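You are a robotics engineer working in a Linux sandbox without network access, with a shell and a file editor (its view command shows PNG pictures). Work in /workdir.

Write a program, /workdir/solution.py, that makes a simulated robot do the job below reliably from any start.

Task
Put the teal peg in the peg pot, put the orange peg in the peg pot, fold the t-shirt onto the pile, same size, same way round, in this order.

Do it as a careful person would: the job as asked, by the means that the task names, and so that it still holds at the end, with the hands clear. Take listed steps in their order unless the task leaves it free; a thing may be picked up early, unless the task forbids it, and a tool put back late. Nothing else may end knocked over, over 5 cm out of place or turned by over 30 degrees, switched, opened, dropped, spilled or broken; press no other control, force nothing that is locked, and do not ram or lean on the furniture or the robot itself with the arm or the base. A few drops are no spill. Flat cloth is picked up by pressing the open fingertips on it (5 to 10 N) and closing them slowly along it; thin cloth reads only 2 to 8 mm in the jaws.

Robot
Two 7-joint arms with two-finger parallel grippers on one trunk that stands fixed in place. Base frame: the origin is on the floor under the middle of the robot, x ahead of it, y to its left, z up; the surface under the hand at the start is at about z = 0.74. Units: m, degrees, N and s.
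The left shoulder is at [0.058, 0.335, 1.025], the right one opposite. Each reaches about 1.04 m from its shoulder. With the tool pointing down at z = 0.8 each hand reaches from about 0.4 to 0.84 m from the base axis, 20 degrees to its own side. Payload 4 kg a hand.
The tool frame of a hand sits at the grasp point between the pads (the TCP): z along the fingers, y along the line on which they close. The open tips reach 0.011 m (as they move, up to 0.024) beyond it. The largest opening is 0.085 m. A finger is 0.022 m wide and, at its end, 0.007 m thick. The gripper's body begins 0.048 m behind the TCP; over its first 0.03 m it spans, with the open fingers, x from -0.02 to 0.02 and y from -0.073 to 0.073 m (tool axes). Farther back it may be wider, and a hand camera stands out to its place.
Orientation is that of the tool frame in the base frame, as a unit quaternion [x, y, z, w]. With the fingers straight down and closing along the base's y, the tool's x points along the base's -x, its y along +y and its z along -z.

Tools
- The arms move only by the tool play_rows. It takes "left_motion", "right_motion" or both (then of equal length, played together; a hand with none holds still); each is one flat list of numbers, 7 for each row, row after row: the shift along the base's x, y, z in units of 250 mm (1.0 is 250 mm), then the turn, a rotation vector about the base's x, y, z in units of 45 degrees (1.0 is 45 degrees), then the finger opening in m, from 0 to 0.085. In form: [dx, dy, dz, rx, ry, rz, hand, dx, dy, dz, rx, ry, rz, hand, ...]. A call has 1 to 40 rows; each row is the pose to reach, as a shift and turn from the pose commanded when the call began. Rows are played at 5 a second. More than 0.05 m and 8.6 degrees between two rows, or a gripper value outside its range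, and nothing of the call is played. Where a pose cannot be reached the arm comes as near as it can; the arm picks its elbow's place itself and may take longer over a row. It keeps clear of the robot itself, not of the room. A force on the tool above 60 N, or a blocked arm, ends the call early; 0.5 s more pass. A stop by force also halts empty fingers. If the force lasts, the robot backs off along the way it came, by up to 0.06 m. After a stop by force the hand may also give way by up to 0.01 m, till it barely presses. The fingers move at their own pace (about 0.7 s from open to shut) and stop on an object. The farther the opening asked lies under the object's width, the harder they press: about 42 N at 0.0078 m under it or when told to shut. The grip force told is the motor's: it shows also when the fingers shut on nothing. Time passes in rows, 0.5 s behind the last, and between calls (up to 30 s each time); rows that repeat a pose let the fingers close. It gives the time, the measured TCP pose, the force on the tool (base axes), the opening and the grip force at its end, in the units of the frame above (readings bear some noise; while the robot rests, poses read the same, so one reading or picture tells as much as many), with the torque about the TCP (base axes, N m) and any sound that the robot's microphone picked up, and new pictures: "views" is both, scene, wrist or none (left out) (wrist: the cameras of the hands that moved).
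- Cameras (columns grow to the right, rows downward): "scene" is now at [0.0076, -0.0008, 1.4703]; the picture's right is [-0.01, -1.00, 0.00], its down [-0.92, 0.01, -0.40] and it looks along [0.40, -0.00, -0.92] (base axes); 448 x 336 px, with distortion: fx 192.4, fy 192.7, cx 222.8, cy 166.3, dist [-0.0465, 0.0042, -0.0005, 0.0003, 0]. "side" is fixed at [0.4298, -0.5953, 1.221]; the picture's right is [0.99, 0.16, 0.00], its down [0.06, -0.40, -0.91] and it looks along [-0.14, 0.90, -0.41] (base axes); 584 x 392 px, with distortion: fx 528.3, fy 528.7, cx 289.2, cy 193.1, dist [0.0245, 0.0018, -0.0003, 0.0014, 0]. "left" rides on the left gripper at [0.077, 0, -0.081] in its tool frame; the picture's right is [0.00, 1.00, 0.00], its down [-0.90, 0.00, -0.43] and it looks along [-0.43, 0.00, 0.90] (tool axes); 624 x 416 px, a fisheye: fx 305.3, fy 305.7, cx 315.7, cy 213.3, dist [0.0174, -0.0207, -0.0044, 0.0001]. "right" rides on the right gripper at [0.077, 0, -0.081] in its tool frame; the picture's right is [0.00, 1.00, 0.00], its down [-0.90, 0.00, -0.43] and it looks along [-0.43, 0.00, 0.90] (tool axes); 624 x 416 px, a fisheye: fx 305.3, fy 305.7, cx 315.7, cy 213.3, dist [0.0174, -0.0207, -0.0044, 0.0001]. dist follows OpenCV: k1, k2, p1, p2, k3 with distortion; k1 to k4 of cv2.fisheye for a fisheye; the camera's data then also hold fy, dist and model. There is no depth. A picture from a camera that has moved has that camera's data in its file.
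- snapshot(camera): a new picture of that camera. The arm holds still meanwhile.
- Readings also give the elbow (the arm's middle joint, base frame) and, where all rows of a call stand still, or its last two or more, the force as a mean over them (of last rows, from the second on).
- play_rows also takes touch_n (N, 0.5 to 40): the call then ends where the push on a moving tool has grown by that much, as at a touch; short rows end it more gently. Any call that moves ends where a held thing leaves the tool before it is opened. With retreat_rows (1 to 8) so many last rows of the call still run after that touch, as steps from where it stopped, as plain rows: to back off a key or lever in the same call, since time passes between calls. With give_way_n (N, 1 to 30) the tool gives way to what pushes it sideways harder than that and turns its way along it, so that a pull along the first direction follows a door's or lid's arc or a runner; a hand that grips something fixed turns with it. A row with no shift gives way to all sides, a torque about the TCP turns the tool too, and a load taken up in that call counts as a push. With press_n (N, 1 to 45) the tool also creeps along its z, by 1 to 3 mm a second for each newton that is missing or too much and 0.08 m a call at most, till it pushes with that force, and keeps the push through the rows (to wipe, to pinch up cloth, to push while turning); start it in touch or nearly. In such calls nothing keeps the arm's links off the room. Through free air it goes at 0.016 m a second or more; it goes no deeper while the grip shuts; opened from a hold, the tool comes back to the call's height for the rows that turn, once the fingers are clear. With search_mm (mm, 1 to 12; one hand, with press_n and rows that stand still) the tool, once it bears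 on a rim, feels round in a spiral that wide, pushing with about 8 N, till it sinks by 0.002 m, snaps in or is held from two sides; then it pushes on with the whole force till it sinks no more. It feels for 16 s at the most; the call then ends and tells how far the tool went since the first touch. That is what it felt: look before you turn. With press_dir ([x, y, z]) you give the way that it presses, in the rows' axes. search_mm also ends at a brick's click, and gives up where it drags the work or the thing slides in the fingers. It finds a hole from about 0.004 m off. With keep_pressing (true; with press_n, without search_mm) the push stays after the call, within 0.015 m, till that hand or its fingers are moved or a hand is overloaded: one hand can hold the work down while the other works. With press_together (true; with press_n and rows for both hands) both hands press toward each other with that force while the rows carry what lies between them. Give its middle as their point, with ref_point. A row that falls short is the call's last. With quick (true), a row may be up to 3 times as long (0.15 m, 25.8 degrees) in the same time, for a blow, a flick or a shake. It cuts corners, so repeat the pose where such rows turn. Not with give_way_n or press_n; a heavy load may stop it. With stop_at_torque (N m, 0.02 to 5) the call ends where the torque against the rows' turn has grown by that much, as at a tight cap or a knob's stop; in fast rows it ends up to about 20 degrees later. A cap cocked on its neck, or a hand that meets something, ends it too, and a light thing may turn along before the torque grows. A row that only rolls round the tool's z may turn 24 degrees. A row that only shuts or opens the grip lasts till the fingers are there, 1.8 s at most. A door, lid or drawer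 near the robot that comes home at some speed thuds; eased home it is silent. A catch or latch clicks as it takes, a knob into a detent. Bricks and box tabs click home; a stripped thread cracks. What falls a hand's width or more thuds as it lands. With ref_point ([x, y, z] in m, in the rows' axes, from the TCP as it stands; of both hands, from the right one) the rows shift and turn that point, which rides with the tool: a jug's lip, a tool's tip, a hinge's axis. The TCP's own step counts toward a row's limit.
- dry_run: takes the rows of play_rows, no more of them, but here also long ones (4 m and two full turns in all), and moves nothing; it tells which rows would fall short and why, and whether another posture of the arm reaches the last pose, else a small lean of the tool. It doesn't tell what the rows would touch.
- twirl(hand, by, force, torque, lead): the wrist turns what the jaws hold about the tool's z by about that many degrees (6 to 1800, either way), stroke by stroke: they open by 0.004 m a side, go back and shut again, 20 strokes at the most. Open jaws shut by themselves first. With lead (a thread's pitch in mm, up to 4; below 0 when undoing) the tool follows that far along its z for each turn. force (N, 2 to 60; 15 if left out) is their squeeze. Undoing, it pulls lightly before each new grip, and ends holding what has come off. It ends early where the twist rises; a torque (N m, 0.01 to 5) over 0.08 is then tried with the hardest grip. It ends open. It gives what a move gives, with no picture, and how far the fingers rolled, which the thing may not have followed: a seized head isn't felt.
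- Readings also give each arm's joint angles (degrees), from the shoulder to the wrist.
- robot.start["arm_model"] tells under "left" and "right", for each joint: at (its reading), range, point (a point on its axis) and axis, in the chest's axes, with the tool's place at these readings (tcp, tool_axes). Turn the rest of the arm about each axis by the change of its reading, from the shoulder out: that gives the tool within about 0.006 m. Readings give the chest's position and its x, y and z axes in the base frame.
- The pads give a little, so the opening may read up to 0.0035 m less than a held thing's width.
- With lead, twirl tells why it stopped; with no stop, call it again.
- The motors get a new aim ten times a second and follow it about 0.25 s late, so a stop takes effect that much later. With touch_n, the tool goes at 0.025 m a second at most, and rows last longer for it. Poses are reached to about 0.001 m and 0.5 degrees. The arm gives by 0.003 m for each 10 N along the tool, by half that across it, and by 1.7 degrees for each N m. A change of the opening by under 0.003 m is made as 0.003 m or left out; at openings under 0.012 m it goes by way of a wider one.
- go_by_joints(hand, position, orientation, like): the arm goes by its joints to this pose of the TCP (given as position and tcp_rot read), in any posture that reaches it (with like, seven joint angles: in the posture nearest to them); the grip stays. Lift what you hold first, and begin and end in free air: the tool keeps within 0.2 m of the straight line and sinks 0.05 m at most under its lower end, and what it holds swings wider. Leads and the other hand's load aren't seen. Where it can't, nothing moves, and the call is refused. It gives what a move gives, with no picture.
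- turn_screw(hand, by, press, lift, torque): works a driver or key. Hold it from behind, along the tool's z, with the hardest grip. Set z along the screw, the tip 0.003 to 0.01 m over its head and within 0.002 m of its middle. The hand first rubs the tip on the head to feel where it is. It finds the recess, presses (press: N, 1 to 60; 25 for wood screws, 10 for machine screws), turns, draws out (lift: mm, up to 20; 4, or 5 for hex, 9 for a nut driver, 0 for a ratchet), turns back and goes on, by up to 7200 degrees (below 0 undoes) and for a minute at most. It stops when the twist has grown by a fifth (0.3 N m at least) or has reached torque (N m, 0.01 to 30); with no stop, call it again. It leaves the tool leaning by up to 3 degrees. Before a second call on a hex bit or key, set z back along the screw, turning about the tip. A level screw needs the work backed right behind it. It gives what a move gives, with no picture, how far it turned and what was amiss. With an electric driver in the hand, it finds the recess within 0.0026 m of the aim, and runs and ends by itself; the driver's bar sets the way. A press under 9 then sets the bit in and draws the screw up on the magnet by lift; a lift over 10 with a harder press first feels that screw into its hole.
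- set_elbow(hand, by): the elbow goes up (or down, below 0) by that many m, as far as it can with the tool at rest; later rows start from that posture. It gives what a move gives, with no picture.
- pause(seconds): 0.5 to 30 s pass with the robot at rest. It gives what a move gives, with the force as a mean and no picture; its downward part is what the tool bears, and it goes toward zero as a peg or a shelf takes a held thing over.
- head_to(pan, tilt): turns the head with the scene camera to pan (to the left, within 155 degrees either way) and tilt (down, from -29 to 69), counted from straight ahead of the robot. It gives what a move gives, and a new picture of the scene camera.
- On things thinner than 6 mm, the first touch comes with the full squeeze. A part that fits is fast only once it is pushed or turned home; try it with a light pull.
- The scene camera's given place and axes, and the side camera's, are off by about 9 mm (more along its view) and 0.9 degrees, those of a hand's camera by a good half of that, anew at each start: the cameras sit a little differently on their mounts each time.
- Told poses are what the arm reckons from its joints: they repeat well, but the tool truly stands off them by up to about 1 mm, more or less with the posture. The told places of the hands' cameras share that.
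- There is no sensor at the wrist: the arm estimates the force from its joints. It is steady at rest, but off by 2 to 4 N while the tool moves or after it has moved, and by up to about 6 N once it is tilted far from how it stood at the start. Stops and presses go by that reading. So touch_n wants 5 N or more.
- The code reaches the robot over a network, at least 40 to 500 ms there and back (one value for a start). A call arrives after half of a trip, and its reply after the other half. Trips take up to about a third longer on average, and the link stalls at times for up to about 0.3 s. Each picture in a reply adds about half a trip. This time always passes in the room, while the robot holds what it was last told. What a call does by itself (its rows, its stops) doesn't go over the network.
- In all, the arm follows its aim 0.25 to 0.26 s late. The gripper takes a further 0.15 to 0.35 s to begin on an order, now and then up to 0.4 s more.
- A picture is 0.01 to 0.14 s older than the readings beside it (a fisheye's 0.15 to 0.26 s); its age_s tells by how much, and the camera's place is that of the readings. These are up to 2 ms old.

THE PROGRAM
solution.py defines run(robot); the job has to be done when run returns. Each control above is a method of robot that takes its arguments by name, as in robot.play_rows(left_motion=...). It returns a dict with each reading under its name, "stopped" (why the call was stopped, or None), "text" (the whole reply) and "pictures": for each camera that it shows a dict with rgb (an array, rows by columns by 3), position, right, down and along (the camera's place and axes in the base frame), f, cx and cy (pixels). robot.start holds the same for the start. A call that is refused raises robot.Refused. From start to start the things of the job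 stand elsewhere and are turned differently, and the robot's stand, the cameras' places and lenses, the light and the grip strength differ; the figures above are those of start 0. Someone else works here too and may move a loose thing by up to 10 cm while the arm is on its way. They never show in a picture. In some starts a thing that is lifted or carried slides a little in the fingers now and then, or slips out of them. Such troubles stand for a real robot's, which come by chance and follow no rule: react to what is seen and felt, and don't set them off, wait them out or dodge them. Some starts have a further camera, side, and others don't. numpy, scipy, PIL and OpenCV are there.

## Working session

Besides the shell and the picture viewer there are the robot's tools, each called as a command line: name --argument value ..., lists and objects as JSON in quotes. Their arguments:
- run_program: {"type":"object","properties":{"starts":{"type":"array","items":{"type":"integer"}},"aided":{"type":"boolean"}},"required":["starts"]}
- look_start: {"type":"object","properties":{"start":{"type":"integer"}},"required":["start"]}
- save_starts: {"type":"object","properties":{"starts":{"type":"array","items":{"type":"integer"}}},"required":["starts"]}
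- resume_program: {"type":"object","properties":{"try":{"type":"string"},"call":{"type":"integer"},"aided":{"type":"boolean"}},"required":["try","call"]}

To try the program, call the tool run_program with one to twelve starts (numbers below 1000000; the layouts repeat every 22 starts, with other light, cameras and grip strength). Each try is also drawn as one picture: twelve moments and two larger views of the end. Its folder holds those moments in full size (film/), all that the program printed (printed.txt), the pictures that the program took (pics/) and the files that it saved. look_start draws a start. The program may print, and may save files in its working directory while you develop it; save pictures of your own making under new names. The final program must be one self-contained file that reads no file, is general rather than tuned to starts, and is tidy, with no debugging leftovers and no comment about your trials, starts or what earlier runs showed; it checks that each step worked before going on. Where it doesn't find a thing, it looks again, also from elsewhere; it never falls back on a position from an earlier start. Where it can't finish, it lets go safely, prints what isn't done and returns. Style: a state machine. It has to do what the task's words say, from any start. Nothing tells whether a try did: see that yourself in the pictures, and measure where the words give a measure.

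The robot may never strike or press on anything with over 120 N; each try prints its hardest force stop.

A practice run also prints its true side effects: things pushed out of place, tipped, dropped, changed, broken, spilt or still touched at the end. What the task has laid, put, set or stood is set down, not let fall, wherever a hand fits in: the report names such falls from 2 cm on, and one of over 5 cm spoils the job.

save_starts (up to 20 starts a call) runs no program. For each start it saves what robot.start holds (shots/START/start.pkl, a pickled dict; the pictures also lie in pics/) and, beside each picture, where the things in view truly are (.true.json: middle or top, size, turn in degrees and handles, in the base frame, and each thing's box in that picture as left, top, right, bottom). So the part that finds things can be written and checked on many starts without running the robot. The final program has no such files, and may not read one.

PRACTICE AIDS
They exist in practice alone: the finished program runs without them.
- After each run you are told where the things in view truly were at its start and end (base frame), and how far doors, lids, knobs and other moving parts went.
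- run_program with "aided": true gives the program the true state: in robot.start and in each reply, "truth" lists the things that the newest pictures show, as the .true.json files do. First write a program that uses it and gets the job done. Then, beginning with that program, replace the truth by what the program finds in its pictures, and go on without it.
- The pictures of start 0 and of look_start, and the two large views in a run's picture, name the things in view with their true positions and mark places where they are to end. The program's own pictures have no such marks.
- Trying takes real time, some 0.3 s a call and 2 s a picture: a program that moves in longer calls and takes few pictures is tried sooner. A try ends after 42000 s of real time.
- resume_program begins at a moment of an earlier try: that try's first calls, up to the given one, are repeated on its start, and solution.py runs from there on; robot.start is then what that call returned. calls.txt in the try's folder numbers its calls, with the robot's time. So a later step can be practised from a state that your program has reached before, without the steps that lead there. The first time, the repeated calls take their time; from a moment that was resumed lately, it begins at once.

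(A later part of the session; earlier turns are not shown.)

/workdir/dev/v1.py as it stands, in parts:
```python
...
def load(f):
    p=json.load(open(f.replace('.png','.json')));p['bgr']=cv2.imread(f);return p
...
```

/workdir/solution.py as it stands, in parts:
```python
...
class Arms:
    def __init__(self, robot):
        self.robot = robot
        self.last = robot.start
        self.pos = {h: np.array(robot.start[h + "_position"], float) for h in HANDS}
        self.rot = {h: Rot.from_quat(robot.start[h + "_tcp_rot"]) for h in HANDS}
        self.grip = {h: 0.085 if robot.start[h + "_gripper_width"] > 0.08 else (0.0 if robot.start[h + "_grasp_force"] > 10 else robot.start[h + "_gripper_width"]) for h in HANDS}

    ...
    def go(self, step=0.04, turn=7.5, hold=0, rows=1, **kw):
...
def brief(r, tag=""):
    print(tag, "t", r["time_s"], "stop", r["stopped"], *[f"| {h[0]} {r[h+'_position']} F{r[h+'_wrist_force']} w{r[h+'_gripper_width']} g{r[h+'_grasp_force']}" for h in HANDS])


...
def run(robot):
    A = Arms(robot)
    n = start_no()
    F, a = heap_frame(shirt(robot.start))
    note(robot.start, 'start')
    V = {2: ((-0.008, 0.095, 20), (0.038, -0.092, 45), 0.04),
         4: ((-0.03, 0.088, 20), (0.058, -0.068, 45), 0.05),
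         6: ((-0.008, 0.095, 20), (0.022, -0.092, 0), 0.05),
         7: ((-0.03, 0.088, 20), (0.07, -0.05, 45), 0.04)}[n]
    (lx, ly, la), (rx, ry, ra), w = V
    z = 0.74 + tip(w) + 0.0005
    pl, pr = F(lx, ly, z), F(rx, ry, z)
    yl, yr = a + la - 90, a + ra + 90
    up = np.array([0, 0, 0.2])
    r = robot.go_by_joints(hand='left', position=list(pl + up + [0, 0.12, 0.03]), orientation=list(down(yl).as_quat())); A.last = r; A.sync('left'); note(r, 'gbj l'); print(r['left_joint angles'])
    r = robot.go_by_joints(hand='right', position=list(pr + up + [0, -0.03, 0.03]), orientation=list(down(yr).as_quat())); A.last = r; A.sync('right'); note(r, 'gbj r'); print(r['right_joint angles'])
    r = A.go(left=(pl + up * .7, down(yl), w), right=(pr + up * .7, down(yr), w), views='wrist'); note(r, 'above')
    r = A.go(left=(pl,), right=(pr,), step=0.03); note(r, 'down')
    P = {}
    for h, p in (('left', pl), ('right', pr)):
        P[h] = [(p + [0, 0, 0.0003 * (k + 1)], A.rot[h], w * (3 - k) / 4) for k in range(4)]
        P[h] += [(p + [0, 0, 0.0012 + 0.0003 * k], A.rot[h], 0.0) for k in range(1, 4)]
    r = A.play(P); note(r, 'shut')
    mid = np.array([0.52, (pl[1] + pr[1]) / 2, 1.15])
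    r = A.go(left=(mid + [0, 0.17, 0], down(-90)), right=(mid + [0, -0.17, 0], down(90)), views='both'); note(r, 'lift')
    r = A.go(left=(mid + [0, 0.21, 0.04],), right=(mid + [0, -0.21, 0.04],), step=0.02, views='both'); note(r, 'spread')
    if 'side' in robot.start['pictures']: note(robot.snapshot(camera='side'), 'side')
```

```bash
cd /workdir; mkdir -p src; cat > src/10_motion.py <<'E'
# ---------------------------------------------------------------- motion

HANDS = ("left", "right")
SIDE = {"left": 1.0, "right": -1.0}
UPPER_ARM, FOREARM, HAND_LENGTH = 0.4207, 0.3144, 0.3095
WRIST_REACH = 0.712
OPEN = 0.085
UP = np.array([0.0, 0.0, 1.0])


def unit(degrees):
    return np.array([math.cos(math.radians(degrees)), math.sin(math.radians(degrees))])


def heading(v):
    return math.degrees(math.atan2(v[1], v[0]))


def wrap(angle, period=360.0):
    return (angle + period / 2) % period - period / 2


def at(xy, z):
    return np.array([xy[0], xy[1], z], float)


def tip_reach(opening):
    """How far the fingertips stand out beyond the TCP; the fingers swing on links."""
    return math.sqrt(0.0575 ** 2 - (opening / 2 - 0.0055) ** 2) - 0.033


@dataclass(frozen=True, eq=False)
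class Pose:
    """A tool pose. The fingers point down, then lean by |lean| degrees toward `lean`.

    yaw turns the tool about the vertical: the camera sits toward yaw + 180 degrees
    and the jaws close along yaw + 90 degrees. It is not wrapped, as the wrist isn't endless.
    """
    pos: np.ndarray
    yaw: float
    lean: np.ndarray
    grip: float

    @property
    def rot(self):
        tilt = Rot.from_rotvec([self.lean[1], -self.lean[0], 0.0], degrees=True)
        return tilt * Rot.from_euler("z", self.yaw, degrees=True) * Rot.from_quat([0, 1, 0, 0])

    @property
    def fingers(self):
        return self.rot.apply(UP)

    def but(self, **changes):
        return replace(self, **changes)

    def moved(self, shift):
        return replace(self, pos=self.pos + shift)

    def toward(self, other, t):
        return Pose(self.pos + (other.pos - self.pos) * t, self.yaw + (other.yaw - self.yaw) * t,
                    self.lean + (other.lean - self.lean) * t, self.grip + (other.grip - self.grip) * t)


class Arms:
    """Moves the hands through poses and keeps track of what they were told."""

    def __init__(self, robot):
        self.robot = robot
        self.reading = robot.start
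        chest = np.array(robot.start["chest position"])
        self.shoulder, self.pose = {}, {}
        for hand in HANDS:
            model = robot.start["arm_model"][hand]
            self.shoulder[hand] = chest + model["point"][1]
            pos = np.array(self.reading[hand + "_position"])
            roll = self.reading[hand + "_joint angles"][6]
            sense = math.copysign(1.0, np.dot(model["axis"][6], np.array(model["tool_axes"])[2]))
            yaw = heading(pos - self.shoulder[hand]) + 180 - sense * roll
            self.pose[hand] = Pose(pos, yaw, np.zeros(2), min(OPEN, self.reading[hand + "_gripper_width"]))
            self.adopt(hand)

    def measured(self, hand):
        rot = Rot.from_quat(self.reading[hand + "_tcp_rot"])
        fingers = rot.apply(UP)
        lean = unit(heading(fingers)) * math.degrees(math.acos(np.clip(-fingers[2], -1, 1)))
        upright = Rot.from_rotvec([-lean[1], lean[0], 0.0], degrees=True) * rot
        told = self.pose[hand]
        yaw = told.yaw + wrap(heading(upright.apply([-1, 0, 0])) - told.yaw)
        return Pose(np.array(self.reading[hand + "_position"]), yaw, lean, told.grip)

    def adopt(self, hand):
        self.pose[hand] = self.measured(hand)

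    def width(self, hand):
        return self.reading[hand + "_gripper_width"]

    def force(self, hand):
        return np.array(self.reading[hand + "_wrist_force"])

    def bearing(self, hand, pos):
        return heading(np.asarray(pos)[:2] - self.shoulder[hand][:2])

    def reaches(self, hand, pose):
        """Whether the wrist is within the arm's span and need not bend past its stop."""
        wrist = pose.pos - HAND_LENGTH * pose.fingers - self.shoulder[hand]
        span = np.linalg.norm(wrist)
        if not 0.27 < span <= WRIST_REACH:
            return False
        crook = math.acos((FOREARM ** 2 + span ** 2 - UPPER_ARM ** 2) / (2 * FOREARM * span))
        slope = math.asin(wrist[2] / span) - crook
        forearm = at(unit(heading(wrist)) * math.cos(slope), math.sin(slope))
        return forearm @ pose.fingers > math.cos(math.radians(100))

    def in_air(self, hand, pos, yaw, grip, lean=(0.0, 0.0)):
        """The pose at pos, leaning away from the shoulder as far as the reach asks."""
        out = unit(self.bearing(hand, pos))
        for extra in range(0, 90, 2):
            pose = Pose(np.array(pos, float), yaw, np.array(lean, float) + out * extra, grip)
            if self.reaches(hand, pose):
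                return pose
        return pose.but(lean=np.array(lean, float) + out * 70)

    def rows_between(self, a, b, step):
        turn = np.linalg.norm(b.lean - a.lean)
        spin = abs(b.yaw - a.yaw)
        shift = np.linalg.norm(b.pos - a.pos)
        if shift < 1e-6 and turn < 1e-6:
            return max(1, math.ceil(spin / 22))
        return max(1, math.ceil(shift / step), math.ceil((turn + spin) / 8.2))

    def move(self, *stations, step=0.045, **options):
        """Goes through stations ({hand: Pose}, optionally with "step" or "rows") in one go."""
        hands = [h for h in HANDS if any(h in s for s in stations)]
        now = {h: self.pose[h] for h in hands}
        path = []
        for station in stations:
            goal = {h: station.get(h, now[h]) for h in hands}
            count = max([self.rows_between(now[h], goal[h], station.get("step", step)) for h in hands]
                        + [station.get("rows", 1)])
            path += [{h: now[h].toward(goal[h], k / count) for h in hands} for k in range(1, count + 1)]
            now = goal
        views = options.pop("views", None)
        while path:
            part, path = path[:40], path[40:]
            self.play(part, **options, **({"views": views} if views and not path else {}))
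            if self.reading["stopped"]:
                break
        return self.reading

    def play(self, path, **options):
        for hand in path[0]:
            origin, rows = self.pose[hand], []
            back = origin.rot.inv()
            for station in path:
                pose = station[hand]
                rows += [*((pose.pos - origin.pos) / 0.25), *((pose.rot * back).as_rotvec(degrees=True) / 45),
                         min(max(pose.grip, 0.0), OPEN)]
            options[hand + "_motion"] = [round(float(v), 6) for v in rows]
        self.reading = self.robot.play_rows(**options)
        for hand, pose in path[-1].items():
            self.pose[hand] = pose
            if self.reading["stopped"] or "press_n" in options or hand + " hand out of reach" in self.reading["text"]:
                self.adopt(hand)
E
cat > src/00_head.py <<'E'
import math
from dataclasses import dataclass, replace

import cv2
import numpy as np
from scipy import ndimage, optimize
from scipy.spatial.transform import Rotation as Rot


E
cat > dev/dbg.py <<'E'


import time, os, re, sys, pickle
T0 = time.time()
def start_no():
    return int(re.search(r"start(\d+)", os.getcwd()).group(1))
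def thing(r, name):
    for t in r.get("truth", []) or []:
        if name in t["name"] and 'top' not in t: return t
def heap_frame(s):
    c = np.array(s['centre']); d = np.array(s['own_corners'][3]) - s['own_corners'][2]
    a = np.degrees(np.arctan2(d[1], d[0])) - 95.8
    R = Rot.from_euler('z', a, degrees=True)
    return (lambda x, y, z: np.array([c[0], c[1], 0]) + R.apply([x, y, z])), a
NOTE = [0]
def note(r, tag):
    s = thing(r, 'yellow')
    if 'time_s' in r:
        print(f"[+{time.time()-T0:.0f}] {tag} t", r["time_s"], "stop", r["stopped"], *[f"| {h[0]} {r[h+'_position']} F{r[h+'_wrist_force']} w{r[h+'_gripper_width']} g{r[h+'_grasp_force']}" for h in HANDS])
    for l in r['text'].split('\n'):
        if 'reach' in l or 'sound' in l or 'short' in l or 'clear' in l: print('     !', l)
    if s and r.get('pictures'): print('      own', s['own_corners'], 'neck', s['neck'], 'open', s['lies_open'], 'top', s['top_z'])
    if r.get('pictures'):
        NOTE[0] += 1
        pickle.dump(r, open(f'r{NOTE[0]:02d}_{tag.replace(" ","_")}.pkl', 'wb'))
    sys.stdout.flush()
E
cat > dev/e3.py <<'E'
LAY = {0: (0.20, -0.06), 2: (0.29, -0.15), 6: (0.18, -0.05), 7: (0.28, -0.13), 8: (0.23, -0.09), 19: (0.23, -0.10), 13: (0.33, -0.13), 9: (0.38, -0.14)}
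VAR = {  # mode, shoulder closing, opening, inset, preload
 2: ('down', 'x', 0.04, 0.015, -0.001), 6: ('down', 'x', 0.04, 0.012, 0.002), 7: ('down', 'y', 0.04, 0.015, -0.001), 8: ('down', 'x', 0.03, 0.008, -0.003),
 19: ('up', 'x', 0.04, 0.015, 0.001), 0: ('up', 'x', 0.05, 0.02, 0.001), 24: ('up', 'y', 0.04, 0.015, 0.001), 28: ('up', 'y', 0.03, 0.015, 0.001),
 29: ('up', 'x', 0.03, 0.015, 0.001), 30: ('up', 'x', 0.04, 0.006, 0.001), 13: ('up', 'y', 0.04, 0.015, 0.002), 9: ('up', 'y', 0.04, 0.015, 0.001)}
def run(robot):
    A = Arms(robot); n = start_no(); front, yc = LAY[n % 22]; mode, cl, w2, inset, pre = VAR[n]
    Z2 = np.zeros(2)
    S = robot.start; note(S, 'start'); print({h: A.pose[h].yaw for h in HANDS})
    F, a = heap_frame(thing(S, 'yellow')); c = F(0, 0, 0)
    pot = thing(S, 'peg pot'); pc = np.array(pot['centre'])
    def both(f): return {h: f(h) for h in HANDS}
    # survey
    r = A.move(both(lambda h: A.in_air(h, [0.42, SIDE[h] * 0.25 + yc * .5, 1.06], A.pose[h].yaw, OPEN)))
    r = A.move(both(lambda h: A.pose[h].but(yaw=180 + 90 * np.sign(A.pose[h].yaw - 180))), views='wrist'); note(r, 'sv1')
    r = A.move(both(lambda h: A.pose[h].but(yaw=180)), views='wrist'); note(r, 'sv2')
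    r = A.move({'left': A.in_air('left', [pc[0] - 0.08, pc[1], 1.0], 180, OPEN, (15, 0)), 'right': A.in_air('right', [c[0] - 0.03, c[1] - 0.02, 1.02], 180, OPEN, (15, 0))}, views='wrist'); note(r, 'sv3')
    r = A.move({'left': A.in_air('left', [0.35, 0.5, 1.05], 180, OPEN), 'right': A.in_air('right', [c[0] - 0.0, yc - 0.38, 1.02], 180, OPEN, (15, 0))}, views='wrist'); note(r, 'sv4')
    r = A.move({'right': A.in_air('right', [0.35, -0.55, 1.05], 180, OPEN)}); note(r, 'park')
    r = robot.head_to(pan=heading(c), tilt=55); note(r, 'head'); print(r['left_joint angles'], r['right_joint angles'])
    if n in (2, 6):
        for dz in (0, 0.0005, 0.001, 0.002, 0.005):
            p = A.pose['left']; t = A.reading['time_s']
            r = A.play([{'left': p.moved(UP * dz * k).but(grip=OPEN - 0.02 * k)} for k in (1, 2, 3)]); r = A.reading; print('grip test', dz, r['time_s'] - t, r['left_gripper_width']); t = r['time_s']
            r = A.move({'left': p}); print('   back', r['time_s'] - t, r['left_gripper_width'])
        p = A.pose['left']
        for g in (0.04, 0.0, 0.0, 0.04, OPEN):
            t = r['time_s']; r = A.move({'left': p.but(grip=g)}); print('single', g, r['time_s'] - t, r['left_gripper_width'])
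    # pegs
    for k, name in enumerate(('teal', 'orange')):
        h = 'left'; t = thing(S, name); p = np.array(t['centre'])
        mid = 180 + A.bearing(h, p); yaw = mid + wrap(t['yaw'] - mid, 180)
        g = Pose(at(p, max(p[2] - 0.005, 0.743) + 0.024), yaw, Z2, 0.045)
        r = A.move({h: g.moved(UP * 0.12)}, views='wrist'); note(r, name + ' above')
        r = A.move({h: g, 'step': 0.03}, {h: g.but(grip=0.0)}); note(r, 'peg grip')
        ya = pot['yaw'] + (0 if n % 2 else 90); mid = 180 + A.bearing(h, pc); yaw = mid + wrap(ya - mid, 180)
        q = Pose(at(pc[:2] + unit(yaw + 90) * (0.015 if n % 2 else 0.02) * (1 - 2 * k), 0.75 + 0.024 + 0.008), yaw, Z2, 0.0)
        r = A.move({h: A.pose[h].moved(UP * 0.1)}, {h: q.moved(UP * 0.08)}, views='wrist'); note(r, name + ' over pot')
        r = A.move({h: q.moved(UP * 0.03)}); r = A.move({h: q}, touch_n=8); note(r, 'in pot')
        wd = A.width(h) + 0.009
        r = A.move({h: A.pose[h].but(grip=wd)}, {h: A.pose[h].but(grip=wd).moved(UP * 0.1)}, views='wrist'); note(r, name + ' left')
    # sleeves
    w = 0.04
    def pinch(P, w, pre, tag):
        G = {h: Pose(at(P[h][0], 0.74 + 0.002 + tip_reach(w) - pre), P[h][1], Z2, w) for h in HANDS}
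        for h in HANDS:
            lean = 0
            while not A.reaches(h, G[h]) and lean < 40:
                lean += 2; d = unit(G[h].yaw); d = d * np.sign(d @ unit(A.bearing(h, G[h].pos)))
                G[h] = G[h].but(lean=d * lean); G[h] = G[h].but(pos=at(P[h][0], 0.742 - pre + 0.011 * math.sin(math.radians(lean))) - G[h].fingers * tip_reach(w))
        r = A.move(both(lambda h: G[h].moved(UP * 0.14)), views='wrist'); note(r, tag + ' above')
        r = A.move(both(lambda h: G[h].moved(UP * 0.015)), both(lambda h: G[h]), both(lambda h: G[h].but(grip=0.0))); note(r, tag + ' shut')
    r = A.move({'left': A.pose['left'].moved(UP * 0.08)})
    pinch({'left': (F(-0.008, 0.095, 0), a + 20 + 270), 'right': (F(0.038, -0.092, 0), a + 45 + 90)}, w, 0.0015, 'sleeve')
    def hold(x, z, half, grip=0.0, yaw=None, lean=(0, 0)):
        return both(lambda h: A.in_air(h, [x, yc + SIDE[h] * half, z], (180 + 90 * SIDE[h]) if yaw is None else yaw[h], grip, lean))
    xs = max(front + 0.05, 0.33)
    half = 0.212
    if mode == 'down':
        x1 = xs + 0.11
        r = A.move(hold(x1 + 0.2, 1.1, 0.17), hold(x1 + 0.36, 1.11, half), views='scene'); note(r, 'hang')
        r = A.move(hold(x1 + 0.03, 0.79, half), hold(x1, 0.772, half)); note(r, 'laid')
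    else:
        x1 = front + 0.02
        x1 = max(x1, 0.33); x2 = x1 + 0.27
        r = A.move(hold(x1 + 0.05, 1.1, 0.17), hold(x1, 1.11, half), views='scene'); note(r, 'hang')
        r = A.move(hold(x2, 0.89, half), hold(x2 - 0.01, 0.865, half), hold(x2 - 0.12, 0.772, half), step=0.04); note(r, 'laid')
    r = A.move(both(lambda h: A.pose[h].but(grip=0.04)), both(lambda h: A.pose[h].but(grip=0.04).moved(np.array([0, SIDE[h] * 0.03, 0.06]))),
               both(lambda h: A.in_air(h, [0.55, yc + SIDE[h] * 0.26, 1.0], A.pose[h].yaw, 0.04)), views='both'); note(r, 'lay1')
    s = thing(r, 'yellow'); U = np.array(s['own_corners'][2:])[:, :2]; N = np.array(s['neck'])[:2]
    lat = U[1] - U[0]; lat /= np.linalg.norm(lat); fw = np.array([lat[1], -lat[0]]); b = heading(fw)
    yaw = both(lambda h: b + (180 + 90 * SIDE[h] + 12 * SIDE[h] if cl == 'x' else 180 + 12 * SIDE[h]))
    pinch(both(lambda h: (N + lat * SIDE[h] * 0.10 - fw * inset, yaw[h])), w2, pre, 'shoulder')
    yaw = both(lambda h: 180 + (90 * SIDE[h] if cl == 'x' else 0))
    r = A.move(both(lambda h: A.in_air(h, A.pose[h].pos + [0, 0, 0.2], yaw[h], 0)), hold(xs + 0.35, 1.21, 0.095, yaw=yaw), hold(xs + 0.46, 1.22, 0.095, yaw=yaw), views='both'); note(r, 'hang2')
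    r = A.move(hold(xs + 0.24, 1.01, 0.095, yaw=yaw), hold(xs + 0.03, 0.795, 0.095, yaw=yaw), hold(xs, 0.77, 0.095, yaw=yaw)); note(r, 'laid2')
    r = A.move(both(lambda h: A.pose[h].but(grip=0.045)), both(lambda h: A.pose[h].but(grip=0.045).moved(np.array([-0.02, 0, 0.06]))),
               both(lambda h: A.in_air(h, [xs + 0.12, yc + SIDE[h] * 0.27, 1.05], A.pose[h].yaw, 0.045)), views='both'); note(r, 'lay2')
    r = robot.pause(seconds=1.0); note(r, 'pause')
    r = robot.pause(seconds=1.0); note(r, 'pause')
E
cat src/00_head.py src/10_motion.py dev/dbg.py dev/e3.py > solution.py
cat > dev/fake.py <<'E'
# kinematic stand-in to catch coding errors and row-limit violations before a slow try
import sys,pickle,json,os,runpy,copy,numpy as np
from scipy.spatial.transform import Rotation as Rot
class Fake:
    class Refused(Exception): pass
    def __init__(s,n):
        s.start=pickle.load(open(f'/workdir/shots/{n}/start.pkl','rb'))
        T=[]
        for c in ('scene','left','right'): T+=json.load(open(f'/workdir/shots/{n}/pics/000_{c}.true.json'))['things']
        s.start['truth']=T; s.r=copy.copy(s.start); s.r['text']=''
    def play_rows(s,**k):
        s.r=copy.copy(s.r);n=0
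        for h in('left','right'):
            if h+'_motion' not in k: continue
            R=np.array(k[h+'_motion']).reshape(-1,7);n=len(R);assert 1<=n<=40
            p=np.zeros(3);q=Rot.identity();q0=Rot.from_quat(s.r[h+'_tcp_rot'])
            for row in R:
                p2=row[:3]*.25;q2=Rot.from_rotvec(row[3:6]*45,degrees=True)
                d=np.linalg.norm(p2-p);a=np.degrees((q2*q.inv()).magnitude())
                assert d<=0.0501 and (a<=8.6 or (d<1e-5 and a<24)),(d,a)
                p,q=p2,q2
            s.r[h+'_position']=list(np.round(s.r[h+'_position']+p,4));s.r[h+'_position']=[float(v) for v in s.r[h+'_position']];s.r[h+'_tcp_rot']=list((q*q0).as_quat());s.r[h+'_gripper_width']=max(R[-1,6],0.004)
        s.r['time_s']=round(s.r['time_s']+0.8+0.2*n,1);s.r['pictures']=s.start['pictures'] if k.get('views') else {}
        return s.r
    def head_to(s,**k): return s.r
    def pause(s,**k): return s.r
if __name__=='__main__':
  for n in sys.argv[1:]:
    os.makedirs(f'/workdir/tmp/start{n}',exist_ok=True);os.chdir(f'/workdir/tmp/start{n}')
    runpy.run_path('/workdir/solution.py')['run'](Fake(int(n)))
E
python3 dev/fake.py 2 9 19 0 24 28 29 30 13 6 7 8 > tmp/o.txt; grep -v own tmp/o.txt | head -90 | cut -c1-170; tail -3 tmp/o.txt
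```

```text
[+0] start t 0.0 stop None | l [0.4952, 0.2241, 1.0647] F[0.0, 0.0, 0.0] w0.0853 g0.1 | r [0.4413, -0.1303, 1.0417] F[0.0, 0.0, 0.0] w0.0853 g0.0
{'left': 0.0, 'right': 360.0}
[+0] sv1 t 3.6 stop None | l [0.42, 0.175, 1.06] F[0.0, 0.0, 0.0] w0.085 g0.1 | r [0.42, -0.325, 1.06] F[0.0, 0.0, 0.0] w0.085 g0.0
[+0] sv2 t 5.4 stop None | l [0.42, 0.175, 1.06] F[0.0, 0.0, 0.0] w0.085 g0.1 | r [0.42, -0.325, 1.06] F[0.0, 0.0, 0.0] w0.085 g0.0
[+0] sv3 t 7.0 stop None | l [0.536, 0.165, 1.0] F[0.0, 0.0, 0.0] w0.085 g0.1 | r [0.443, -0.166, 1.02] F[0.0, 0.0, 0.0] w0.085 g0.0
[+0] sv4 t 9.6 stop None | l [0.35, 0.5, 1.05] F[0.0, 0.0, 0.0] w0.085 g0.1 | r [0.473, -0.53, 1.02] F[0.0, 0.0, 0.0] w0.085 g0.0
[+0] park t 11.0 stop None | l [0.35, 0.5, 1.05] F[0.0, 0.0, 0.0] w0.085 g0.1 | r [0.35, -0.55, 1.05] F[0.0, 0.0, 0.0] w0.085 g0.0
[+0] head t 11.0 stop None | l [0.35, 0.5, 1.05] F[0.0, 0.0, 0.0] w0.085 g0.1 | r [0.35, -0.55, 1.05] F[0.0, 0.0, 0.0] w0.085 g0.0
[-24.6, 32.8, -67.5, 78.3, 30.1, 88.0, 139.8] [2.2, 21.1, -36.3, 85.7, 12.6, 77.2, 140.6]
grip test 0 1.4000000000000004 0.025
   back 1.0 0.085
grip test 0.0005 1.4000000000000004 0.025
   back 1.0 0.085
grip test 0.001 1.3999999999999986 0.025
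   back 1.0 0.085
grip test 0.002 1.4000000000000021 0.025
   back 1.0 0.085
grip test 0.005 1.3999999999999986 0.025
   back 1.0 0.085
single 0.04 1.0 0.04
single 0.0 1.0 0.004
single 0.0 1.0 0.004
single 0.04 1.0 0.04
single 0.085 1.0 0.085
[+0] teal above t 30.8 stop None | l [0.346, 0.082, 0.887] F[0.0, 0.0, 0.0] w0.045 g0.1 | r [0.35, -0.55, 1.05] F[0.0, 0.0, 0.0] w0.085 g0.0
[+0] peg grip t 32.6 stop None | l [0.346, 0.082, 0.767] F[0.0, 0.0, 0.0] w0.004 g0.1 | r [0.35, -0.55, 1.05] F[0.0, 0.0, 0.0] w0.085 g0.0
[+0] teal over pot t 35.4 stop None | l [0.6177, 0.1451, 0.862] F[0.0, 0.0, 0.0] w0.004 g0.1 | r [0.35, -0.55, 1.05] F[0.0, 0.0, 0.0] w0.085 g0.0
[+0] in pot t 37.6 stop None | l [0.6177, 0.1451, 0.782] F[0.0, 0.0, 0.0] w0.004 g0.1 | r [0.35, -0.55, 1.05] F[0.0, 0.0, 0.0] w0.085 g0.0
[+0] teal left t 39.2 stop None | l [0.6177, 0.1451, 0.882] F[0.0, 0.0, 0.0] w0.013 g0.1 | r [0.35, -0.55, 1.05] F[0.0, 0.0, 0.0] w0.085 g0.0
[+0] orange above t 41.4 stop None | l [0.478, 0.106, 0.893] F[0.0, 0.0, 0.0] w0.045 g0.1 | r [0.35, -0.55, 1.05] F[0.0, 0.0, 0.0] w0.085 g0.0
[+0] peg grip t 43.2 stop None | l [0.478, 0.106, 0.773] F[0.0, 0.0, 0.0] w0.004 g0.1 | r [0.35, -0.55, 1.05] F[0.0, 0.0, 0.0] w0.085 g0.0
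[+0] orange over pot t 46.0 stop None | l [0.6143, 0.1849, 0.862] F[0.0, 0.0, 0.0] w0.004 g0.1 | r [0.35, -0.55, 1.05] F[0.0, 0.0, 0.0] w0.085 g0.0
[+0] in pot t 48.2 stop None | l [0.6143, 0.1849, 0.782] F[0.0, 0.0, 0.0] w0.004 g0.1 | r [0.35, -0.55, 1.05] F[0.0, 0.0, 0.0] w0.085 g0.0
[+0] orange left t 49.8 stop None | l [0.6143, 0.1849, 0.882] F[0.0, 0.0, 0.0] w0.013 g0.1 | r [0.35, -0.55, 1.05] F[0.0, 0.0, 0.0] w0.085 g0.0
[+0] sleeve above t 54.6 stop None | l [0.4547, -0.0525, 0.9031] F[0.0, 0.0, 0.0] w0.04 g0.1 | r [0.5209, -0.2333, 0.9031] F[0.0, 0.0, 0.0] w0.04 g0.0
[+0] sleeve shut t 56.4 stop None | l [0.4547, -0.0525, 0.7631] F[0.0, 0.0, 0.0] w0.004 g0.1 | r [0.5209, -0.2333, 0.7631] F[0.0, 0.0, 0.0] w0.004 g0.0
[+0] hang t 59.8 stop None | l [0.8101, 0.062, 1.11] F[0.0, 0.0, 0.0] w0.004 g0.1 | r [0.81, -0.362, 1.11] F[0.0, 0.0, 0.0] w0.004 g0.0
[+0] laid t 63.0 stop None | l [0.4501, 0.062, 0.772] F[0.0, 0.0, 0.0] w0.004 g0.1 | r [0.45, -0.362, 0.772] F[0.0, 0.0, 0.0] w0.004 g0.0
[+0] lay1 t 65.4 stop None | l [0.5501, 0.11, 1.0] F[0.0, 0.0, 0.0] w0.04 g0.1 | r [0.55, -0.41, 1.0] F[0.0, 0.0, 0.0] w0.04 g0.0
[+0] shoulder above t 67.2 stop None | l [0.4915, -0.0444, 0.9056] F[0.0, 0.0, 0.0] w0.04 g0.1 | r [0.5333, -0.2399, 0.9056] F[0.0, 0.0, 0.0] w0.04 g0.0
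[+0] shoulder shut t 69.0 stop None | l [0.4915, -0.0444, 0.7656] F[0.0, 0.0, 0.0] w0.004 g0.1 | r [0.5333, -0.2399, 0.7656] F[0.0, 0.0, 0.0] w0.004 g0.0
[+0] hang2 t 73.0 stop None | l [0.8001, -0.055, 1.22] F[0.0, 0.0, 0.0] w0.004 g0.1 | r [0.8, -0.245, 1.22] F[0.0, 0.0, 0.0] w0.004 g0.0
[+0] laid2 t 76.8 stop None | l [0.3401, -0.055, 0.77] F[0.0, 0.0, 0.0] w0.004 g0.1 | r [0.34, -0.245, 0.77] F[0.0, 0.0, 0.0] w0.004 g0.0
[+0] lay2 t 79.6 stop None | l [0.4601, 0.12, 1.05] F[0.0, 0.0, 0.0] w0.045 g0.1 | r [0.46, -0.42, 1.05] F[0.0, 0.0, 0.0] w0.045 g0.0
[+0] pause t 79.6 stop None | l [0.4601, 0.12, 1.05] F[0.0, 0.0, 0.0] w0.045 g0.1 | r [0.46, -0.42, 1.05] F[0.0, 0.0, 0.0] w0.045 g0.0
[+0] pause t 79.6 stop None | l [0.4601, 0.12, 1.05] F[0.0, 0.0, 0.0] w0.045 g0.1 | r [0.46, -0.42, 1.05] F[0.0, 0.0, 0.0] w0.045 g0.0
[+0] start t 0.0 stop None | l [0.5042, 0.202, 1.0418] F[0.0, 0.0, 0.0] w0.0853 g0.0 | r [0.4411, -0.1294, 1.0954] F[0.0, 0.0, 0.0] w0.0853 g0.1
{'left': 0.11459152082900914, 'right': 360.114591520829}
[+0] sv1 t 3.6 stop None | l [0.42, 0.18, 1.06] F[0.0, 0.0, 0.0] w0.085 g0.0 | r [0.42, -0.32, 1.06] F[0.0, 0.0, 0.0] w0.085 g0.1
[+0] sv2 t 5.4 stop None | l [0.42, 0.18, 1.06] F[0.0, 0.0, 0.0] w0.085 g0.0 | r [0.42, -0.32, 1.06] F[0.0, 0.0, 0.0] w0.085 g0.1
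[+0] sv3 t 7.4 stop None | l [0.638, 0.106, 1.0] F[0.0, 0.0, 0.0] w0.085 g0.0 | r [0.655, -0.196, 1.02] F[0.0, 0.0, 0.0] w0.085 g0.1
[+0] sv4 t 10.4 stop None | l [0.35, 0.5, 1.05] F[0.0, 0.0, 0.0] w0.085 g0.0 | r [0.685, -0.52, 1.02] F[0.0, 0.0, 0.0] w0.085 g0.1
[+0] park t 12.8 stop None | l [0.35, 0.5, 1.05] F[0.0, 0.0, 0.0] w0.085 g0.0 | r [0.35, -0.55, 1.05] F[0.0, 0.0, 0.0] w0.085 g0.1
[+0] head t 12.8 stop None | l [0.35, 0.5, 1.05] F[0.0, 0.0, 0.0] w0.085 g0.0 | r [0.35, -0.55, 1.05] F[0.0, 0.0, 0.0] w0.085 g0.1
[-2.7, 24.4, -28.8, 79.5, 11.6, 79.2, 153.8] [4.9, 19.2, -33.1, 77.4, 10.4, 86.4, 142.8]
[+0] teal above t 15.8 stop None | l [0.589, 0.119, 0.893] F[0.0, 0.0, 0.0] w0.045 g0.0 | r [0.35, -0.55, 1.05] F[0.0, 0.0, 0.0] w0.085 g0.1
[+0] peg grip t 17.6 stop None | l [0.589, 0.119, 0.773] F[0.0, 0.0, 0.0] w0.004 g0.0 | r [0.35, -0.55, 1.05] F[0.0, 0.0, 0.0] w0.085 g0.1
[+0] teal over pot t 20.6 stop None | l [0.703, 0.1052, 0.862] F[0.0, 0.0, 0.0] w0.004 g0.0 | r [0.35, -0.55, 1.05] F[0.0, 0.0, 0.0] w0.085 g0.1
[+0] in pot t 22.8 stop None | l [0.703, 0.1052, 0.782] F[0.0, 0.0, 0.0] w0.004 g0.0 | r [0.35, -0.55, 1.05] F[0.0, 0.0, 0.0] w0.085 g0.1
[+0] teal left t 24.4 stop None | l [0.703, 0.1052, 0.882] F[0.0, 0.0, 0.0] w0.013 g0.0 | r [0.35, -0.55, 1.05] F[0.0, 0.0, 0.0] w0.085 g0.1
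[+0] orange above t 27.8 stop None | l [0.456, 0.129, 0.887] F[0.0, 0.0, 0.0] w0.045 g0.0 | r [0.35, -0.55, 1.05] F[0.0, 0.0, 0.0] w0.085 g0.1
[+0] peg grip t 29.6 stop None | l [0.456, 0.129, 0.767] F[0.0, 0.0, 0.0] w0.004 g0.0 | r [0.35, -0.55, 1.05] F[0.0, 0.0, 0.0] w0.085 g0.1
[+0] orange over pot t 33.6 stop None | l [0.733, 0.1068, 0.862] F[0.0, 0.0, 0.0] w0.004 g0.0 | r [0.35, -0.55, 1.05] F[0.0, 0.0, 0.0] w0.085 g0.1
[+0] in pot t 35.8 stop None | l [0.733, 0.1068, 0.782] F[0.0, 0.0, 0.0] w0.004 g0.0 | r [0.35, -0.55, 1.05] F[0.0, 0.0, 0.0] w0.085 g0.1
[+0] orange left t 37.4 stop None | l [0.733, 0.1068, 0.882] F[0.0, 0.0, 0.0] w0.013 g0.0 | r [0.35, -0.55, 1.05] F[0.0, 0.0, 0.0] w0.085 g0.1
[+0] sleeve above t 45.0 stop None | l [0.6378, -0.0923, 0.9035] F[0.0, 0.0, 0.0] w0.04 g0.0 | r [0.7577, -0.244, 0.9031] F[0.0, 0.0, 0.0] w0.04 g0.1
[+0] sleeve shut t 46.8 stop None | l [0.6378, -0.0923, 0.7635] F[0.0, 0.0, 0.0] w0.004 g0.0 | r [0.7577, -0.244, 0.7631] F[0.0, 0.0, 0.0] w0.004 g0.1
[+0] hang t 50.2 stop None | l [0.4, 0.072, 1.11] F[0.0, 0.0, 0.0] w0.004 g0.0 | r [0.4, -0.352, 1.11] F[0.0, 0.0, 0.0] w0.004 g0.1
[+0] laid t 53.8 stop None | l [0.55, 0.072, 0.772] F[0.0, 0.0, 0.0] w0.004 g0.0 | r [0.55, -0.352, 0.772] F[0.0, 0.0, 0.0] w0.004 g0.1
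[+0] lay1 t 56.0 stop None | l [0.55, 0.12, 1.0] F[0.0, 0.0, 0.0] w0.04 g0.0 | r [0.55, -0.4, 1.0] F[0.0, 0.0, 0.0] w0.04 g0.1
[+0] shoulder above t 59.6 stop None | l [0.6609, -0.084, 0.9054] F[0.0, 0.0, 0.0] w0.04 g0.0 | r [0.7717, -0.2472, 0.904] F[0.0, 0.0, 0.0] w0.04 g0.1
[+0] shoulder shut t 61.4 stop None | l [0.6609, -0.084, 0.7654] F[0.0, 0.0, 0.0] w0.004 g0.0 | r [0.7717, -0.2472, 0.764] F[0.0, 0.0, 0.0] w0.004 g0.1
[+0] hang2 t 66.2 stop None | l [0.89, -0.045, 1.22] F[0.0, 0.0, 0.0] w0.004 g0.0 | r [0.89, -0.235, 1.22] F[0.0, 0.0, 0.0] w0.004 g0.1
[+0] laid2 t 70.0 stop None | l [0.43, -0.045, 0.77] F[0.0, 0.0, 0.0] w0.004 g0.0 | r [0.43, -0.235, 0.77] F[0.0, 0.0, 0.0] w0.004 g0.1
[+0] lay2 t 72.8 stop None | l [0.55, 0.13, 1.05] F[0.0, 0.0, 0.0] w0.045 g0.0 | r [0.55, -0.41, 1.05] F[0.0, 0.0, 0.0] w0.045 g0.1
[+0] pause t 72.8 stop None | l [0.55, 0.13, 1.05] F[0.0, 0.0, 0.0] w0.045 g0.0 | r [0.55, -0.41, 1.05] F[0.0, 0.0, 0.0] w0.045 g0.1
[+0] pause t 72.8 stop None | l [0.55, 0.13, 1.05] F[0.0, 0.0, 0.0] w0.045 g0.0 | r [0.55, -0.41, 1.05] F[0.0, 0.0, 0.0] w0.045 g0.1
[+0] start t 0.0 stop None | l [0.46, 0.2899, 1.08] F[0.0, 0.0, 0.0] w0.0853 g0.0 | r [0.4341, -0.1519, 1.1157] F[0.0, 0.0, 0.0] w0.0853 g0.0
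{'left': -0.11459152082900914, 'right': 360.0}
[+0] sv1 t 3.4 stop None | l [0.42, 0.2, 1.06] F[0.0, 0.0, 0.0] w0.085 g0.0 | r [0.42, -0.3, 1.06] F[0.0, 0.0, 0.0] w0.085 g0.0
[+0] sv2 t 5.2 stop None | l [0.42, 0.2, 1.06] F[0.0, 0.0, 0.0] w0.085 g0.0 | r [0.42, -0.3, 1.06] F[0.0, 0.0, 0.0] w0.085 g0.0
[+0] sv3 t 6.6 stop None | l [0.507, 0.196, 1.0] F[0.0, 0.0, 0.0] w0.085 g0.0 | r [0.425, -0.237, 1.02] F[0.0, 0.0, 0.0] w0.085 g0.0
[+0] sv4 t 9.0 stop None | l [0.35, 0.5, 1.05] F[0.0, 0.0, 0.0] w0.085 g0.0 | r [0.455, -0.48, 1.02] F[0.0, 0.0, 0.0] w0.085 g0.0
[+0] park t 10.4 stop None | l [0.35, 0.5, 1.05] F[0.0, 0.0, 0.0] w0.085 g0.0 | r [0.35, -0.55, 1.05] F[0.0, 0.0, 0.0] w0.085 g0.0
[+0] head t 10.4 stop None | l [0.35, 0.5, 1.05] F[0.0, 0.0, 0.0] w0.085 g0.0 | r [0.35, -0.55, 1.05] F[0.0, 0.0, 0.0] w0.085 g0.0
[-35.4, 21.5, -59.4, 84.6, 18.5, 84.4, 156.1] [2.4, 16.4, -32.1, 76.9, 8.7, 89.1, 146.4]
[+0] teal above t 13.2 stop None | l [0.416, 0.131, 0.892] F[0.0, 0.0, 0.0] w0.045 g0.0 | r [0.35, -0.55, 1.05] F[0.0, 0.0, 0.0] w0.085 g0.0
[+0] peg grip t 15.0 stop None | l [0.416, 0.131, 0.772] F[0.0, 0.0, 0.0] w0.004 g0.0 | r [0.35, -0.55, 1.05] F[0.0, 0.0, 0.0] w0.085 g0.0
[+0] teal over pot t 19.8 stop None | l [0.572, 0.1965, 0.862] F[0.0, 0.0, 0.0] w0.004 g0.0 | r [0.35, -0.55, 1.05] F[0.0, 0.0, 0.0] w0.085 g0.0
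[+0] in pot t 22.0 stop None | l [0.572, 0.1965, 0.782] F[0.0, 0.0, 0.0] w0.004 g0.0 | r [0.35, -0.55, 1.05] F[0.0, 0.0, 0.0] w0.085 g0.0
      own [[0.372, -0.106, 0.743], [0.413, -0.108, 0.741], [0.471, -0.161, 0.741], [0.383, 0.004, 0.741]] neck [0.467, -0.074, 0.746] open 0.21 top 0.858
[+0] pause t 64.8 stop None | l [0.45, 0.18, 1.05] F[0.0, 0.0, 0.0] w0.045 g0.0 | r [0.45, -0.36, 1.05] F[0.0, 0.0, 0.0] w0.045 g0.1
      own [[0.372, -0.106, 0.743], [0.413, -0.108, 0.741], [0.471, -0.161, 0.741], [0.383, 0.004, 0.741]] neck [0.467, -0.074, 0.746] open 0.21 top 0.858
```

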